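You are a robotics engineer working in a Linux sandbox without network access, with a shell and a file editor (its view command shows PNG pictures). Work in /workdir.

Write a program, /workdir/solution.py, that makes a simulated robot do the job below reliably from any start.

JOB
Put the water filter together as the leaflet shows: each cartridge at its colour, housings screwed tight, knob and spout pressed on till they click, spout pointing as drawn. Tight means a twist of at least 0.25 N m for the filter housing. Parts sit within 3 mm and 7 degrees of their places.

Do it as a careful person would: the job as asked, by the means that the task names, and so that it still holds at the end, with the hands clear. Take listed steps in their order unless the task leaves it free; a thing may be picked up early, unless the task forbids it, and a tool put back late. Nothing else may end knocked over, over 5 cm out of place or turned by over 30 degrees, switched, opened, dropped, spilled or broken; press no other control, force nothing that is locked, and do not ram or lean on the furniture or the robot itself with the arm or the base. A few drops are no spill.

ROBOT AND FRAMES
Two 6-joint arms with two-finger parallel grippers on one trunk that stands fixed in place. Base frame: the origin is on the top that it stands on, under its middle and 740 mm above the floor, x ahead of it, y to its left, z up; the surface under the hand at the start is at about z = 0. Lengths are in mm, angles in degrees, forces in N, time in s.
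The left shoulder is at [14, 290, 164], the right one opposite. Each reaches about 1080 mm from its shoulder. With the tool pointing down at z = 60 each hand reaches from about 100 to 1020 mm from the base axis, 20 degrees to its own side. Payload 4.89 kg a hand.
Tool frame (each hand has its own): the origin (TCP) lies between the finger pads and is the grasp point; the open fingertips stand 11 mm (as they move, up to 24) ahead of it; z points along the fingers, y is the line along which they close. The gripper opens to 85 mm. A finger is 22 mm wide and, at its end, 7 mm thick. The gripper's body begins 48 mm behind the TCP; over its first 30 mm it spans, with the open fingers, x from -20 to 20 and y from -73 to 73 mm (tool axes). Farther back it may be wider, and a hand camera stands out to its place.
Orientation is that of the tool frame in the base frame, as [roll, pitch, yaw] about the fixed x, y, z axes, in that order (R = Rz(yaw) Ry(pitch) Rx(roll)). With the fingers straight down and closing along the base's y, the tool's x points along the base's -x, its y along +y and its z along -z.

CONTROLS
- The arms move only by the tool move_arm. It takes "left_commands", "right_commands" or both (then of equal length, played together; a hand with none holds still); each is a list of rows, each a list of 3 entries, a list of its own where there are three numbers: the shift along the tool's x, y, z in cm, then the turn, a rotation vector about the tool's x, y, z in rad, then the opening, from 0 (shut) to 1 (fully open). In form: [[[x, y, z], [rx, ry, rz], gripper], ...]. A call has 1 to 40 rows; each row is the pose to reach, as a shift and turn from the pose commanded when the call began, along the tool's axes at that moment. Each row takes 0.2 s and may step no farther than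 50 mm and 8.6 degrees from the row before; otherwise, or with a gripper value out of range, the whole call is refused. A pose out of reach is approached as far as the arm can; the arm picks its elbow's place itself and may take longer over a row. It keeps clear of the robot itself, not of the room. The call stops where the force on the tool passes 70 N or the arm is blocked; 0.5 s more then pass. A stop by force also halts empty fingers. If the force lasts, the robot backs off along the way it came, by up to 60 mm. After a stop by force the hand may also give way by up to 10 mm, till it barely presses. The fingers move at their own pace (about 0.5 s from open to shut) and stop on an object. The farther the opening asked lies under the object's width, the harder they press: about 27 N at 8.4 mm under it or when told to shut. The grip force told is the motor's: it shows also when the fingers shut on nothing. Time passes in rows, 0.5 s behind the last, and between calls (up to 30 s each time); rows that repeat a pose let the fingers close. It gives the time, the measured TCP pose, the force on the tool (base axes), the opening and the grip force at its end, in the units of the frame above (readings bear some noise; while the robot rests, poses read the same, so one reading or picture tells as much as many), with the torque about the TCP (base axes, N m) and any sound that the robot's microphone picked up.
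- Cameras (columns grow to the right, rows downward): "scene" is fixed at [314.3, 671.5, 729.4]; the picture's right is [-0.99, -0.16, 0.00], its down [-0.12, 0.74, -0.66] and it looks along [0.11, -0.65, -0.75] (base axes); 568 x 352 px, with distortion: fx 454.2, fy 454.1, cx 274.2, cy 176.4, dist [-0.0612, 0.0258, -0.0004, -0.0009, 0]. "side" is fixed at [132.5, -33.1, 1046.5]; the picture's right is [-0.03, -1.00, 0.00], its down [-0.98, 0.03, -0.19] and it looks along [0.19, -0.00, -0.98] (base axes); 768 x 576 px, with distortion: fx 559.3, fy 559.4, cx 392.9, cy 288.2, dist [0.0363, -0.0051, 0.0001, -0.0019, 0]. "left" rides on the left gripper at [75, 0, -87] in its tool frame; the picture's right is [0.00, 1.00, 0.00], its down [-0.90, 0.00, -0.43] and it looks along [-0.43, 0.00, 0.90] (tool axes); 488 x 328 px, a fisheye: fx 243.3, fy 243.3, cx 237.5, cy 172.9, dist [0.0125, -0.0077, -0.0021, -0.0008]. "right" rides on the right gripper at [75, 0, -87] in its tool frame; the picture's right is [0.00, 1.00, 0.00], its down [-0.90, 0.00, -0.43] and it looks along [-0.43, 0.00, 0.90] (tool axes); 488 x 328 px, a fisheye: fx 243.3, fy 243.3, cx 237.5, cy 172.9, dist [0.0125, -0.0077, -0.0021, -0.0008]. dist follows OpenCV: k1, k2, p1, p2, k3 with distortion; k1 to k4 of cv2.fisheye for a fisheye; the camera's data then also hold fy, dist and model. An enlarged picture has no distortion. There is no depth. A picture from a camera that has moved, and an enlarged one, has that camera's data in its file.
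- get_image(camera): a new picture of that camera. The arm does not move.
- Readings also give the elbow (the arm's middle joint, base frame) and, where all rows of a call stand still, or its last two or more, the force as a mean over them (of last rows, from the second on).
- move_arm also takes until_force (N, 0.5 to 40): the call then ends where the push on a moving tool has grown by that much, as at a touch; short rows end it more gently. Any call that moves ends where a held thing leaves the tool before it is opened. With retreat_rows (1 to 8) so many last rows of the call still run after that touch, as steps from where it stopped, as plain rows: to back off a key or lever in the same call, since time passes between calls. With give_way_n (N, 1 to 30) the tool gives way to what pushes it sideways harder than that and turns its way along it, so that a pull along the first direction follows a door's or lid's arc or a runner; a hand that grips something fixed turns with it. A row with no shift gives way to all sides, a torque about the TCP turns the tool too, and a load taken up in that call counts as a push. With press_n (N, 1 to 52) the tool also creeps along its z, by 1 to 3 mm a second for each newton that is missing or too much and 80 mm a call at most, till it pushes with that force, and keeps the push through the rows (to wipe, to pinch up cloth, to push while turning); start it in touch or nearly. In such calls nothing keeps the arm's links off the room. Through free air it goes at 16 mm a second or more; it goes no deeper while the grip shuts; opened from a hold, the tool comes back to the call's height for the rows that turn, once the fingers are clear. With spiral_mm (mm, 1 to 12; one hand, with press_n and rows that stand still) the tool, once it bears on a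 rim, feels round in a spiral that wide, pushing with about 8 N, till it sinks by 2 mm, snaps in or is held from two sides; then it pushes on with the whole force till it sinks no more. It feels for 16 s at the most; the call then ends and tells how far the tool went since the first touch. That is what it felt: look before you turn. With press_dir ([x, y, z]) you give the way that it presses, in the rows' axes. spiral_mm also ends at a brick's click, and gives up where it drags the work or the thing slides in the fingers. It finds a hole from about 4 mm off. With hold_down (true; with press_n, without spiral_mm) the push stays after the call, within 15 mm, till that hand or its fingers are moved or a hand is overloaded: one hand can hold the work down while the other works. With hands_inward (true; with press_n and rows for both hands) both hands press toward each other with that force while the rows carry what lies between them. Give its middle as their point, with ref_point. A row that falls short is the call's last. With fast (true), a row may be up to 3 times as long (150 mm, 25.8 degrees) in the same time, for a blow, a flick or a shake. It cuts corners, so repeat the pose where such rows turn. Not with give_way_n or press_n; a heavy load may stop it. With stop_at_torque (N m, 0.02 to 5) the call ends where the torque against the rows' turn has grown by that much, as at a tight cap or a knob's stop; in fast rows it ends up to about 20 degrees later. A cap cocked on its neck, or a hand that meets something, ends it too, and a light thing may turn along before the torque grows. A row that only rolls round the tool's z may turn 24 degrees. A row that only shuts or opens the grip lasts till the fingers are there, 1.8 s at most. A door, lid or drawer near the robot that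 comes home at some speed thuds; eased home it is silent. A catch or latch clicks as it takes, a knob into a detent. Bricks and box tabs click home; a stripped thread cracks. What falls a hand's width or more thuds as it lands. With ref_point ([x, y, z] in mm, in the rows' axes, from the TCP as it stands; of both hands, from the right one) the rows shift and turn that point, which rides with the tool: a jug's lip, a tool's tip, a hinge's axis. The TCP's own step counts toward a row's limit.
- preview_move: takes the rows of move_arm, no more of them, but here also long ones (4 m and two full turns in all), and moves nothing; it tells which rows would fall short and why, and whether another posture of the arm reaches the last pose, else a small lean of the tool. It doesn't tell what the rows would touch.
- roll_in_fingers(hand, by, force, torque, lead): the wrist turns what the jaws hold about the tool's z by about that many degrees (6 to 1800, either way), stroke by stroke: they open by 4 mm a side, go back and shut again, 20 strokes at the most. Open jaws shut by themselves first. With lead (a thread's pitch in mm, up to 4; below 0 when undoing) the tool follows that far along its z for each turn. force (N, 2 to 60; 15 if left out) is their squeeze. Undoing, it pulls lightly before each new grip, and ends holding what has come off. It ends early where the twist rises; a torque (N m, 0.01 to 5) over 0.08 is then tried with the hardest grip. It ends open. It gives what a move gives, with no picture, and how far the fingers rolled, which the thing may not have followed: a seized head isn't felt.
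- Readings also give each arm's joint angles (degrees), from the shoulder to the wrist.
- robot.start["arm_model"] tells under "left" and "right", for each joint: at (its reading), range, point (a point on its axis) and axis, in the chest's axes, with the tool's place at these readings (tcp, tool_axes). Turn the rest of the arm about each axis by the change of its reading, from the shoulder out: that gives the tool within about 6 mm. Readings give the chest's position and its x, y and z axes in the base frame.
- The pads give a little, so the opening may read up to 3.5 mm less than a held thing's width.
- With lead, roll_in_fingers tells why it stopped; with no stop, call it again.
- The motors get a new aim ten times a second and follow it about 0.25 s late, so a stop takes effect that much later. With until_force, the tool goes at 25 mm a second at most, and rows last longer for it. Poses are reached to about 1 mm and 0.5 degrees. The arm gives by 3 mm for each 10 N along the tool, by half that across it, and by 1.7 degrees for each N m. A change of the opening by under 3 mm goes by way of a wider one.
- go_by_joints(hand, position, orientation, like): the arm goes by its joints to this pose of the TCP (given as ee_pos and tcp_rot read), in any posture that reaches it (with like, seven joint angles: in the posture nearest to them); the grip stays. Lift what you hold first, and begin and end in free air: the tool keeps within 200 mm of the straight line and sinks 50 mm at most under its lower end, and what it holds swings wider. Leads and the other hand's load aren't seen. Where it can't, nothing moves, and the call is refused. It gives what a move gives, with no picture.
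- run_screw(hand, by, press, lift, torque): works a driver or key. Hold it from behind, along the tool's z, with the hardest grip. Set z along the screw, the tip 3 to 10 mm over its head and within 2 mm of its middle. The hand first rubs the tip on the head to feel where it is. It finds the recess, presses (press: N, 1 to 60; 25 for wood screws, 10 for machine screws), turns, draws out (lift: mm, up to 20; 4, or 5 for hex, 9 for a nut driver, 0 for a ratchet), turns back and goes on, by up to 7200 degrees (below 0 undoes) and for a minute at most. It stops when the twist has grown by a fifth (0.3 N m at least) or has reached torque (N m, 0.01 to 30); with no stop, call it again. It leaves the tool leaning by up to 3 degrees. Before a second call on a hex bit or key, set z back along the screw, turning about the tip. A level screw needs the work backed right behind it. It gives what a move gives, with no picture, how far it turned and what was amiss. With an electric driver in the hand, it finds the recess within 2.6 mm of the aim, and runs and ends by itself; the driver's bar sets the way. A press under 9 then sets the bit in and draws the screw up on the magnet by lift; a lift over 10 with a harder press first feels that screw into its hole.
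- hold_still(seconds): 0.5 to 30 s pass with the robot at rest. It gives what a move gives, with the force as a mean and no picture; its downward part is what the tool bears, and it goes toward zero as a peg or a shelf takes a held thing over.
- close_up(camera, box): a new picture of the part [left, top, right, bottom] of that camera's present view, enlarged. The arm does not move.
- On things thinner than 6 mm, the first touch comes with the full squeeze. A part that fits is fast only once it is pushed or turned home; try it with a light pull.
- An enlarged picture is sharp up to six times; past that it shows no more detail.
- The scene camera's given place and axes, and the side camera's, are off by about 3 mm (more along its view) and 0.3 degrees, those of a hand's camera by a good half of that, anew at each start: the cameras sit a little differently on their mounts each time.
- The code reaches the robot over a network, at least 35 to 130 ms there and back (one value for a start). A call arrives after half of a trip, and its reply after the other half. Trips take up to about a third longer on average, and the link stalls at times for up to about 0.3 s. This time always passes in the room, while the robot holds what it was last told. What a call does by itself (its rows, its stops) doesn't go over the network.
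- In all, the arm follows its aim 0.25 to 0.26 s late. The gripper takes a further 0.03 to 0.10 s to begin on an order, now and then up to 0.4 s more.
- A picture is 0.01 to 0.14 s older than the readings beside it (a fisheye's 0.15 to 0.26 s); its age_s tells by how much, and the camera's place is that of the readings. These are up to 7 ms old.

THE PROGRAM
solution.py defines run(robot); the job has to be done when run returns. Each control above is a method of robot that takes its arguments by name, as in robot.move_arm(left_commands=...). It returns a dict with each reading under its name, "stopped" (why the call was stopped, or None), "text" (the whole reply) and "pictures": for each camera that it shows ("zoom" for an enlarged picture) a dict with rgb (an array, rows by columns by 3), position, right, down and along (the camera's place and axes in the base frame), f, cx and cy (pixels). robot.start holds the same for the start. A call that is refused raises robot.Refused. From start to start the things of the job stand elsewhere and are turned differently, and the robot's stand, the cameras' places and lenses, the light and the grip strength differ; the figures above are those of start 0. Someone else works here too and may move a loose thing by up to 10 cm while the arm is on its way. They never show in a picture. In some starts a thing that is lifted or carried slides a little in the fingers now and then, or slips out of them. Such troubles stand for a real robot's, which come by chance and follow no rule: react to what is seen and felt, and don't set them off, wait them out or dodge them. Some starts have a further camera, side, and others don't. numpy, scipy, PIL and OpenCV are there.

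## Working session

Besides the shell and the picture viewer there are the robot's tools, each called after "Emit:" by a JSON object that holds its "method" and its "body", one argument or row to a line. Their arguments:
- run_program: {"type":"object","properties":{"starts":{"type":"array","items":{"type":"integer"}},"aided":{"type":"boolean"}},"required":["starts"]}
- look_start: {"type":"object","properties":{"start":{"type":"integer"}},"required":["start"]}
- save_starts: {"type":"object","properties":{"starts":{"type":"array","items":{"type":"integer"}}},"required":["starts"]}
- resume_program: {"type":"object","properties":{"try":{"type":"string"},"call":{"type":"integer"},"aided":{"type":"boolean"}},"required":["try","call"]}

Start 0 reads:
time_s: 0.0
left_ee_pos: [596.0, 89.9, 288.3]
left_tcp_rot: [-180.0, 0.0, 180.0]
left_ft_force: [0.2, 0.2, -0.4]
left_moment: [-0.03, 0.01, 0.02]
left_finger_gap: 85.1
left_gripper_force: 0.0
left_joint angles: [19.3, 17.1, 0.0, 78.8, 95.9, 90.0, 19.3]
left_elbow: [172.6, 372.3, 569.9]
right_ee_pos: [497.2, -260.1, 318.6]
right_tcp_rot: [-180.0, 0.0, 180.0]
right_ft_force: [1.0, -0.3, 0.7]
right_moment: [-0.03, 0.0, -0.01]
right_finger_gap: 85.1
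right_gripper_force: 0.1
right_joint angles: [3.4, -6.1, 0.0, 99.9, 93.8, 90.0, 3.4]
right_elbow: [15.5, -413.8, 587.3]
chest position: [-0.0, 0.1, 164.1]
chest axes: [[1.0, 0.0, 0.0], [0.0, 1.0, 0.0], [0.0, 0.0, 1.0]]
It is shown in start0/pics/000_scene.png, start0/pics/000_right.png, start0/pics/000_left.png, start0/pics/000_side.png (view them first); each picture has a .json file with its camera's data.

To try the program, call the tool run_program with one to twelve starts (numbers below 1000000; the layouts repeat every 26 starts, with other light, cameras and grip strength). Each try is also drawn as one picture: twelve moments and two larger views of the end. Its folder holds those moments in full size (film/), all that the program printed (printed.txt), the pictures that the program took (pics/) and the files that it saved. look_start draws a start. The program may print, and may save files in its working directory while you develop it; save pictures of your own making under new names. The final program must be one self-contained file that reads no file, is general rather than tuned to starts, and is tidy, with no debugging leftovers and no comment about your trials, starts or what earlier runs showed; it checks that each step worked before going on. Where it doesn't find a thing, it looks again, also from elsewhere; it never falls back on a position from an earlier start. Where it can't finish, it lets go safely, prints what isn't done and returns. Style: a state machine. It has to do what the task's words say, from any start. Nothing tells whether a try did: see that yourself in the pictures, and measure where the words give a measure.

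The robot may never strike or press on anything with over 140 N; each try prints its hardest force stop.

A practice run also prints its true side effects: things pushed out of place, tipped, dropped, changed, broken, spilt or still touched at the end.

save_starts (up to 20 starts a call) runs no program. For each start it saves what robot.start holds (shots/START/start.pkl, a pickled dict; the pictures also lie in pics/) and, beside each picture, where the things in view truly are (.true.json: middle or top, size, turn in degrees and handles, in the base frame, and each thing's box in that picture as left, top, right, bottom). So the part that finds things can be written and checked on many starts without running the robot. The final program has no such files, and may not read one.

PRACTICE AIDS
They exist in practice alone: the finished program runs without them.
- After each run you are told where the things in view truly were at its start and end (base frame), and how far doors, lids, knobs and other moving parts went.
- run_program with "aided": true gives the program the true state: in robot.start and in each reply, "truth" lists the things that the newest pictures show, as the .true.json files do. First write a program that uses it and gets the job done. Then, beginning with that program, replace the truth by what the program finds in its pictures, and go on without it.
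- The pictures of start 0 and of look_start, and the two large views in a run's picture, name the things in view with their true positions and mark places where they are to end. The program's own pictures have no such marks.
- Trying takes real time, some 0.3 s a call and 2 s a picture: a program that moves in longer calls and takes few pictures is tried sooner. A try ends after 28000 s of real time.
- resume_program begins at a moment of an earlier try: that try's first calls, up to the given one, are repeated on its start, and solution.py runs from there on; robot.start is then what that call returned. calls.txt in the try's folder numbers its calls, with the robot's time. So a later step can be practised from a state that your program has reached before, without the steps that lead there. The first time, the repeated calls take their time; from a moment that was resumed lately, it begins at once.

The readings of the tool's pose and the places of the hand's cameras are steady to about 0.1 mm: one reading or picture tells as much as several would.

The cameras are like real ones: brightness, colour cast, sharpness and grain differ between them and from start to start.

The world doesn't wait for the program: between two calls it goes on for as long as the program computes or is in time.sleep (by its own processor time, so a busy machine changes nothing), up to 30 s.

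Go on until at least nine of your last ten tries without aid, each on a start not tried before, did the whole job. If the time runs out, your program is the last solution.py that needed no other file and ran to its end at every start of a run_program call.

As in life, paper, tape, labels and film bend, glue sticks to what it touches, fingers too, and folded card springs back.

```bash
cd /workdir && ls -laR . | head -50 && cat start0/pics/*.json | head -300; nproc; free -g; python3 -V
```

```text
.:
total 16
drwxr-xr-x  4 agent agent 4096 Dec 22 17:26 .
drwxr-xr-x 22 root  root  4096 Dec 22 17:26 ..
drwxr-xr-x  2 agent agent 4096 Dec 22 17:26 pics
drwxr-xr-x  3 agent agent 4096 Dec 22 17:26 start0

./pics:
total 8
drwxr-xr-x 2 agent agent 4096 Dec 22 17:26 .
drwxr-xr-x 4 agent agent 4096 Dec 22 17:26 ..

./start0:
total 12
drwxr-xr-x 3 agent agent 4096 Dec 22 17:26 .
drwxr-xr-x 4 agent agent 4096 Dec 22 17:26 ..
drwxr-xr-x 2 agent agent 4096 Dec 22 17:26 pics

./start0/pics:
total 1320
drwxr-xr-x 2 agent agent   4096 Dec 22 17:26 .
drwxr-xr-x 3 agent agent   4096 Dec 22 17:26 ..
-rw-r--r-- 1 agent agent    270 Jan  1  1970 000_left.json
-rw-r--r-- 1 agent agent 232975 Jan  1  1970 000_left.png
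-rw-r--r-- 1 agent agent    271 Jan  1  1970 000_right.json
-rw-r--r-- 1 agent agent 236532 Jan  1  1970 000_right.png
-rw-r--r-- 1 agent agent    276 Jan  1  1970 000_scene.json
-rw-r--r-- 1 agent agent 274837 Jan  1  1970 000_scene.png
-rw-r--r-- 1 agent agent    276 Jan  1  1970 000_side.json
-rw-r--r-- 1 agent agent 573568 Jan  1  1970 000_side.png
{"position": [520.9, 89.9, 374.5], "right": [-0.0006, 1.0, -0.0001], "down": [0.9022, 0.0005, 0.4313], "along": [0.4313, 0.0001, -0.9022], "f": 243.3, "cx": 237.5, "cy": 172.9, "fy": 243.3, "dist": [0.0125, -0.0077, -0.0021, -0.0008], "model": "fisheye", "age_s": 0.228}{"position": [422.7, -262.0, 405.5], "right": [-0.0004, 1.0, 0.0001], "down": [0.9023, 0.0003, 0.4311], "along": [0.4311, 0.0002, -0.9023], "f": 243.3, "cx": 237.5, "cy": 172.9, "fy": 243.3, "dist": [0.0125, -0.0077, -0.0021, -0.0008], "model": "fisheye", "age_s": 0.241}{"position": [314.3, 671.5, 729.4], "right": [-0.9872, -0.1595, 0.0], "down": [-0.1195, 0.7396, -0.6624], "along": [0.1056, -0.6539, -0.7492], "f": 454.2, "cx": 274.2, "cy": 176.4, "fy": 454.1, "dist": [-0.0612, 0.0258, -0.0004, -0.0009, 0], "model": "radial", "age_s": 0.024}{"position": [132.5, -33.1, 1046.5], "right": [-0.0266, -0.9996, 0.0], "down": [-0.9822, 0.0261, -0.1859], "along": [0.1858, -0.0049, -0.9826], "f": 559.3, "cx": 392.9, "cy": 288.2, "fy": 559.4, "dist": [0.0363, -0.0051, 0.0001, -0.0019, 0], "model": "radial", "age_s": 0.027}2
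               total        used        free      shared  buff/cache   available
Mem:               3           0           3           0           0           3
Swap:              0           0           0
Python 3.13.15
```

View /workdir/start0/pics/000_scene.png

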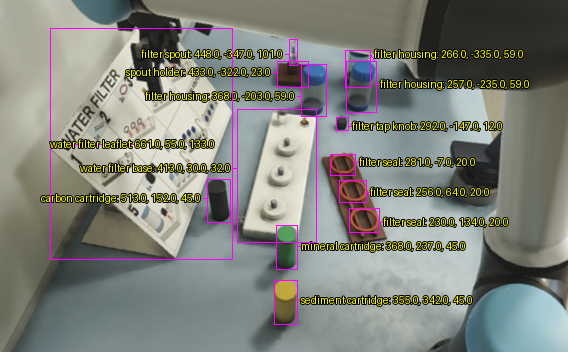

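View /workdir/start0/pics/000_side.png

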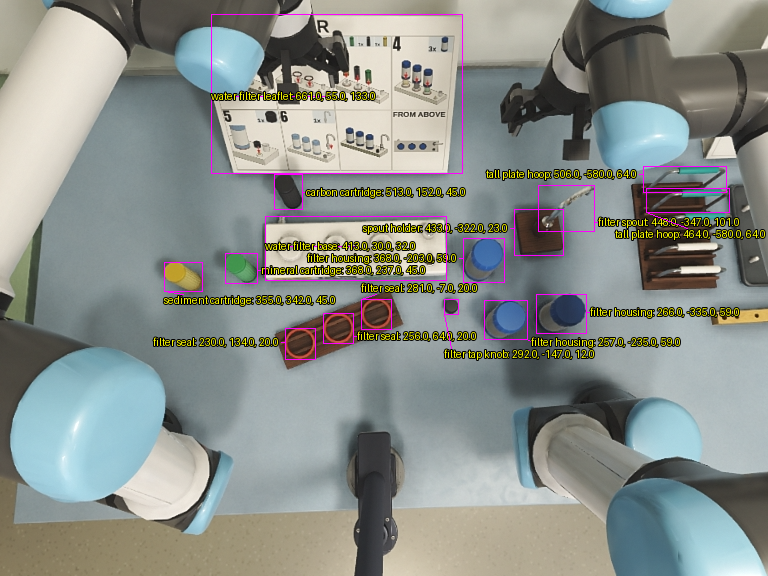

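View /workdir/start0/pics/000_left.png

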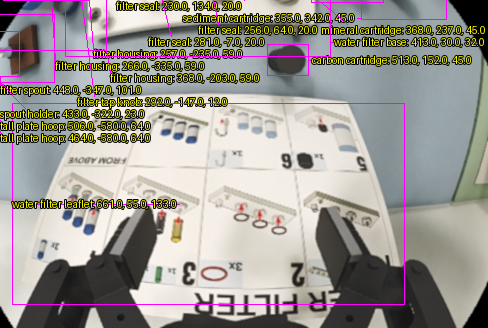

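View /workdir/start0/pics/000_right.png

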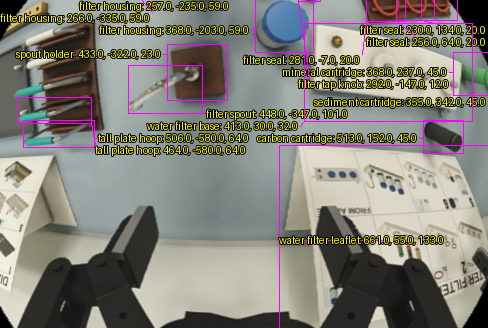

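Emit:
{"method": "save_starts", "body": {
  "starts": [0,1,2,3,4,5,6,7,8,9,10,11,12,13,14,15]
}}

```text
shots/0: start.pkl, pics/000_scene.true.json, pics/000_right.true.json, pics/000_left.true.json, pics/000_side.true.json
shots/1: start.pkl, pics/000_scene.true.json, pics/000_right.true.json, pics/000_left.true.json, pics/000_side.true.json
shots/2: start.pkl, pics/000_scene.true.json, pics/000_right.true.json, pics/000_left.true.json, pics/000_side.true.json
shots/3: start.pkl, pics/000_scene.true.json, pics/000_right.true.json, pics/000_left.true.json, pics/000_side.true.json
shots/4: start.pkl, pics/000_scene.true.json, pics/000_right.true.json, pics/000_left.true.json, pics/000_side.true.json
shots/5: start.pkl, pics/000_scene.true.json, pics/000_right.true.json, pics/000_left.true.json, pics/000_side.true.json
shots/6: start.pkl, pics/000_scene.true.json, pics/000_right.true.json, pics/000_left.true.json, pics/000_side.true.json
shots/7: start.pkl, pics/000_scene.true.json, pics/000_right.true.json, pics/000_left.true.json, pics/000_side.true.json
shots/8: start.pkl, pics/000_scene.true.json, pics/000_right.true.json, pics/000_left.true.json, pics/000_side.true.json
shots/9: start.pkl, pics/000_scene.true.json, pics/000_right.true.json, pics/000_left.true.json, pics/000_side.true.json
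shots/10: start.pkl, pics/000_scene.true.json, pics/000_right.true.json, pics/000_left.true.json, pics/000_side.true.json
shots/11: start.pkl, pics/000_scene.true.json, pics/000_right.true.json, pics/000_left.true.json, pics/000_side.true.json
shots/12: start.pkl, pics/000_scene.true.json, pics/000_right.true.json, pics/000_left.true.json, pics/000_side.true.json
shots/13: start.pkl, pics/000_scene.true.json, pics/000_right.true.json, pics/000_left.true.json, pics/000_side.true.json
shots/14: start.pkl, pics/000_scene.true.json, pics/000_right.true.json, pics/000_left.true.json, pics/000_side.true.json
shots/15: start.pkl, pics/000_scene.true.json, pics/000_right.true.json, pics/000_left.true.json, pics/000_side.true.json
```

```bash
cd /workdir && ls shots/0 shots/0/pics shots/1/pics; cat shots/0/pics/000_side.true.json; echo; python3 -c "
import pickle
d=pickle.load(open('shots/0/start.pkl','rb'))
for k,v in d.items():
    if k=='pictures':
        for c,p in v.items(): print(c,{a:(b if a!='rgb' else b.shape) for a,b in p.items()})
    else: print(k,repr(v))
"; pip list 2>/dev/null
```

```text
shots/0:
pics
start.pkl

shots/0/pics:
000_left.json
000_left.png
000_left.true.json
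000_right.json
000_right.png
000_right.true.json
000_scene.json
000_scene.png
000_scene.true.json
000_side.json
000_side.png
000_side.true.json

shots/1/pics:
000_left.json
000_left.png
000_left.true.json
000_right.json
000_right.png
000_right.true.json
000_scene.json
000_scene.png
000_scene.true.json
000_side.json
000_side.png
000_side.true.json
{"time_s": 0.0, "things": [{"name": "filter seal", "centre": [230.0, 134.0, 20.0], "size": [56.0, 56.0, 4.0], "yaw": 110.0, "tilt": 0, "foot_top_z": [18.0, 22.0], "box": [285, 328, 315, 359]}, {"name": "sediment cartridge", "centre": [355.0, 342.0, 45.0], "size": [36.0, 36.0, 90.0], "yaw": 109.0, "tilt": 0, "foot_top_z": [0.0, 90.0], "box": [164, 262, 202, 291]}, {"name": "filter seal", "centre": [256.0, 64.0, 20.0], "size": [56.0, 56.0, 4.0], "yaw": 110.0, "tilt": 0, "foot_top_z": [18.0, 22.0], "box": [323, 313, 353, 343]}, {"name": "carbon cartridge", "centre": [513.0, 152.0, 45.0], "size": [36.0, 36.0, 90.0], "yaw": 80.0, "tilt": 0, "foot_top_z": [0.0, 90.0], "box": [274, 174, 302, 209]}, {"name": "filter seal", "centre": [281.0, -7.0, 20.0], "size": [56.0, 56.0, 4.0], "yaw": 110.0, "tilt": 0, "foot_top_z": [18.0, 22.0], "box": [361, 299, 391, 329]}, {"name": "mineral cartridge", "centre": [368.0, 237.0, 45.0], "size": [36.0, 36.0, 90.0], "yaw": -97.0, "tilt": 0, "foot_top_z": [0.0, 90.0], "box": [225, 253, 257, 283]}, {"name": "filter housing", "centre": [257.0, -235.0, 59.0], "size": [55.0, 55.0, 117.0], "yaw": 13.0, "tilt": 0, "foot_top_z": [0.0, 117.0], "box": [484, 300, 527, 339]}, {"name": "filter housing", "centre": [266.0, -335.0, 59.0], "size": [55.0, 55.0, 117.0], "yaw": -7.0, "tilt": 0, "foot_top_z": [0.0, 117.0], "box": [536, 294, 586, 333]}, {"name": "filter housing", "centre": [368.0, -203.0, 59.0], "size": [55.0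, 55.0, 117.0], "yaw": -31.0, "tilt": 0, "foot_top_z": [0.0, 117.0], "box": [463, 238, 504, 282]}, {"name": "filter spout", "centre": [448.0, -347.0, 101.0], "size": [76.0, 21.0, 162.0], "yaw": -60.0, "tilt": 1, "foot_top_z": [19.0, 183.0], "box": [538, 185, 594, 231]}, {"name": "filter tap knob", "centre": [292.0, -147.0, 12.0], "size": [26.0, 26.0, 24.0], "yaw": -73.0, "tilt": 0, "foot_top_z": [0.0, 24.0], "box": [444, 299, 458, 314]}, {"name": "water filter leaflet", "centre": [661.0, 55.0, 133.0], "size": [420.0, 193.0, 265.0], "yaw": -91.0, "tilt": 0, "foot_top_z": [0.0, 265.0], "box": [211, 14, 462, 173]}, {"name": "spout holder", "centre": [433.0, -322.0, 23.0], "size": [80.0, 80.0, 46.0], "yaw": -85.0, "tilt": 0, "foot_top_z": [0.0, 46.0], "box": [514, 209, 563, 255]}, {"name": "water filter base", "centre": [413.0, 30.0, 32.0], "size": [340.0, 121.0, 63.0], "yaw": -90.0, "tilt": 0, "foot_top_z": [0.0, 63.0], "box": [265, 216, 446, 280]}, {"name": "tall plate hoop", "centre": [506.0, -580.0, 64.0], "size": [107.0, 12.0, 111.0], "yaw": -90.0, "tilt": 2, "foot_top_z": [8.0, 119.0], "box": [643, 166, 726, 192]}, {"name": "tall plate hoop", "centre": [464.0, -580.0, 64.0], "size": [107.0, 12.0, 111.0], "yaw": -90.0, "tilt": 2, "foot_top_z": [8.0, 119.0], "box": [646, 188, 729, 212]}]}
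stopped None
text 'time_s: 0.0\nleft_ee_pos: [596.0, 89.9, 288.3]\nleft_tcp_rot: [-180.0, 0.0, 180.0]\nleft_ft_force: [0.2, 0.2, -0.4]\nleft_moment: [-0.03, 0.01, 0.02]\nleft_finger_gap: 85.1\nleft_gripper_force: 0.0\nleft_joint angles: [19.3, 17.1, 0.0, 78.8, 95.9, 90.0, 19.3]\nleft_elbow: [172.6, 372.3, 569.9]\nright_ee_pos: [497.2, -260.1, 318.6]\nright_tcp_rot: [-180.0, 0.0, 180.0]\nright_ft_force: [1.0, -0.3, 0.7]\nright_moment: [-0.03, 0.0, -0.01]\nright_finger_gap: 85.1\nright_gripper_force: 0.1\nright_joint angles: [3.4, -6.1, 0.0, 99.9, 93.8, 90.0, 3.4]\nright_elbow: [15.5, -413.8, 587.3]\nchest position: [-0.0, 0.1, 164.1]\nchest axes: [[1.0, 0.0, 0.0], [0.0, 1.0, 0.0], [0.0, 0.0, 1.0]]'
time_s 0.0
left_ee_pos [596.0, 89.9, 288.3]
left_tcp_rot [-180.0, 0.0, 180.0]
left_ft_force [0.2, 0.2, -0.4]
left_moment [-0.03, 0.01, 0.02]
left_finger_gap 85.1
left_gripper_force 0.0
left_joint angles [19.3, 17.1, 0.0, 78.8, 95.9, 90.0, 19.3]
left_elbow [172.6, 372.3, 569.9]
right_ee_pos [497.2, -260.1, 318.6]
right_tcp_rot [-180.0, 0.0, 180.0]
right_ft_force [1.0, -0.3, 0.7]
right_moment [-0.03, 0.0, -0.01]
right_finger_gap 85.1
right_gripper_force 0.1
right_joint angles [3.4, -6.1, 0.0, 99.9, 93.8, 90.0, 3.4]
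right_elbow [15.5, -413.8, 587.3]
chest position [-0.0, 0.1, 164.1]
chest axes [[1.0, 0.0, 0.0], [0.0, 1.0, 0.0], [0.0, 0.0, 1.0]]
scene {'position': array([314.3, 671.5, 729.4]), 'right': array([-0.9872, -0.1595,  0.    ]), 'down': array([-0.1195,  0.7396, -0.6624]), 'along': array([ 0.1056, -0.6539, -0.7492]), 'f': 454.2, 'cx': 274.2, 'cy': 176.4, 'fy': 454.1, 'dist': array([-0.0612,  0.0258, -0.0004, -0.0009,  0.    ]), 'model': 'radial', 'age_s': 0.024, 'rgb': (352, 568, 3)}
right {'position': array([ 422.7, -262. ,  405.5]), 'right': array([-4.e-04,  1.e+00,  1.e-04]), 'down': array([9.023e-01, 3.000e-04, 4.311e-01]), 'along': array([ 4.311e-01,  2.000e-04, -9.023e-01]), 'f': 243.3, 'cx': 237.5, 'cy': 172.9, 'fy': 243.3, 'dist': array([ 0.0125, -0.0077, -0.0021, -0.0008]), 'model': 'fisheye', 'age_s': 0.241, 'rgb': (328, 488, 3)}
left {'position': array([520.9,  89.9, 374.5]), 'right': array([-6.e-04,  1.e+00, -1.e-04]), 'down': array([9.022e-01, 5.000e-04, 4.313e-01]), 'along': array([ 4.313e-01,  1.000e-04, -9.022e-01]), 'f': 243.3, 'cx': 237.5, 'cy': 172.9, 'fy': 243.3, 'dist': array([ 0.0125, -0.0077, -0.0021, -0.0008]), 'model': 'fisheye', 'age_s': 0.228, 'rgb': (328, 488, 3)}
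side {'position': array([ 132.5,  -33.1, 1046.5]), 'right': array([-0.0266, -0.9996,  0.    ]), 'down': array([-0.9822,  0.0261, -0.1859]), 'along': array([ 0.1858, -0.0049, -0.9826]), 'f': 559.3, 'cx': 392.9, 'cy': 288.2, 'fy': 559.4, 'dist': array([ 0.0363, -0.0051,  0.0001, -0.0019,  0.    ]), 'model': 'radial', 'age_s': 0.027, 'rgb': (576, 768, 3)}
arm_model {'left': {'at': [19.31, 17.09, 0.0, 78.77, 95.87, 89.98, 19.31], 'range': [[-170.0, 170.0], [-95.0, 112.0], [0.0, 0.0], [2.0, 164.0], [-66.0, 273.0], [-170.0, 170.0], [-175.0, 175.0]], 'point': [[60.0, 420.0, 0.0], [14.4, 289.8, 0.0], [14.4, 289.8, 0.0], [175.5, 372.1, 406.3], [543.6, 243.1, 366.2], [501.5, 123.3, 366.2], [595.9, 90.2, 266.3]], 'axis': [[0.0, 0.0, -1.0], [0.3307, 0.9437, 0.0], [0.0, 0.0, 0.0], [0.3307, 0.9437, 0.0], [-0.3307, -0.9437, 0.0], [0.9437, -0.3307, 0.0002], [-0.0001, 0.0003, 1.0]], 'slides': [False, False, False, False, False, False, False], 'tcp': [595.9, 90.1, 124.2], 'tool_axes': [[-1.0, 0.0, -0.0001], [0.0, 1.0, -0.0003], [0.0001, -0.0003, -1.0]]}, 'right': {'at': [3.36, -6.13, 0.0, 99.94, 93.81, 90.0, 3.36], 'range': [[-170.0, 170.0], [-95.0, 112.0], [0.0, 0.0], [2.0, 164.0], [-66.0, 273.0], [-170.0, 170.0], [-175.0, 175.0]], 'point': [[60.0, -420.0, 0.0], [51.9, -282.2, 0.0], [51.9, -282.2, 0.0], [14.3, -415.7, 422.6], [404.7, -392.7, 396.6], [397.3, -266.0, 396.6], [497.1, -260.1, 296.6]], 'axis': [[0.0, 0.0, 1.0], [-0.0586, 0.9983, 0.0], [0.0, 0.0, 0.0], [-0.0586, 0.9983, 0.0], [0.0586, -0.9983, 0.0], [-0.9983, -0.0586, 0.0], [0.0, 0.0001, -1.0]], 'slides': [False, False, False, False, False, False, False], 'tcp': [497.1, -260.1, 154.5], 'tool_axes': [[-1.0, -0.0001, 0.0], [-0.0001, 1.0, 0.0001], [0.0, 0.0001, -1.0]]}}
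```

Emit:
{"method": "save_starts", "body": {
  "starts": [16,17,18,19,20,21,22,23,24,25,26,27,52]
}}

```text
shots/16: start.pkl, pics/000_scene.true.json, pics/000_right.true.json, pics/000_left.true.json, pics/000_side.true.json
shots/17: start.pkl, pics/000_scene.true.json, pics/000_right.true.json, pics/000_left.true.json, pics/000_side.true.json
shots/18: start.pkl, pics/000_scene.true.json, pics/000_right.true.json, pics/000_left.true.json, pics/000_side.true.json
shots/19: start.pkl, pics/000_scene.true.json, pics/000_right.true.json, pics/000_left.true.json, pics/000_side.true.json
shots/20: start.pkl, pics/000_scene.true.json, pics/000_right.true.json, pics/000_left.true.json, pics/000_side.true.json
shots/21: start.pkl, pics/000_scene.true.json, pics/000_right.true.json, pics/000_left.true.json, pics/000_side.true.json
shots/22: start.pkl, pics/000_scene.true.json, pics/000_right.true.json, pics/000_left.true.json, pics/000_side.true.json
shots/23: start.pkl, pics/000_scene.true.json, pics/000_right.true.json, pics/000_left.true.json, pics/000_side.true.json
shots/24: start.pkl, pics/000_scene.true.json, pics/000_right.true.json, pics/000_left.true.json, pics/000_side.true.json
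shots/25: start.pkl, pics/000_scene.true.json, pics/000_right.true.json, pics/000_left.true.json, pics/000_side.true.json
shots/26: start.pkl, pics/000_scene.true.json, pics/000_right.true.json, pics/000_left.true.json, pics/000_side.true.json
shots/27: start.pkl, pics/000_scene.true.json, pics/000_right.true.json, pics/000_left.true.json, pics/000_side.true.json
shots/52: start.pkl, pics/000_scene.true.json, pics/000_right.true.json, pics/000_left.true.json, pics/000_side.true.json
```

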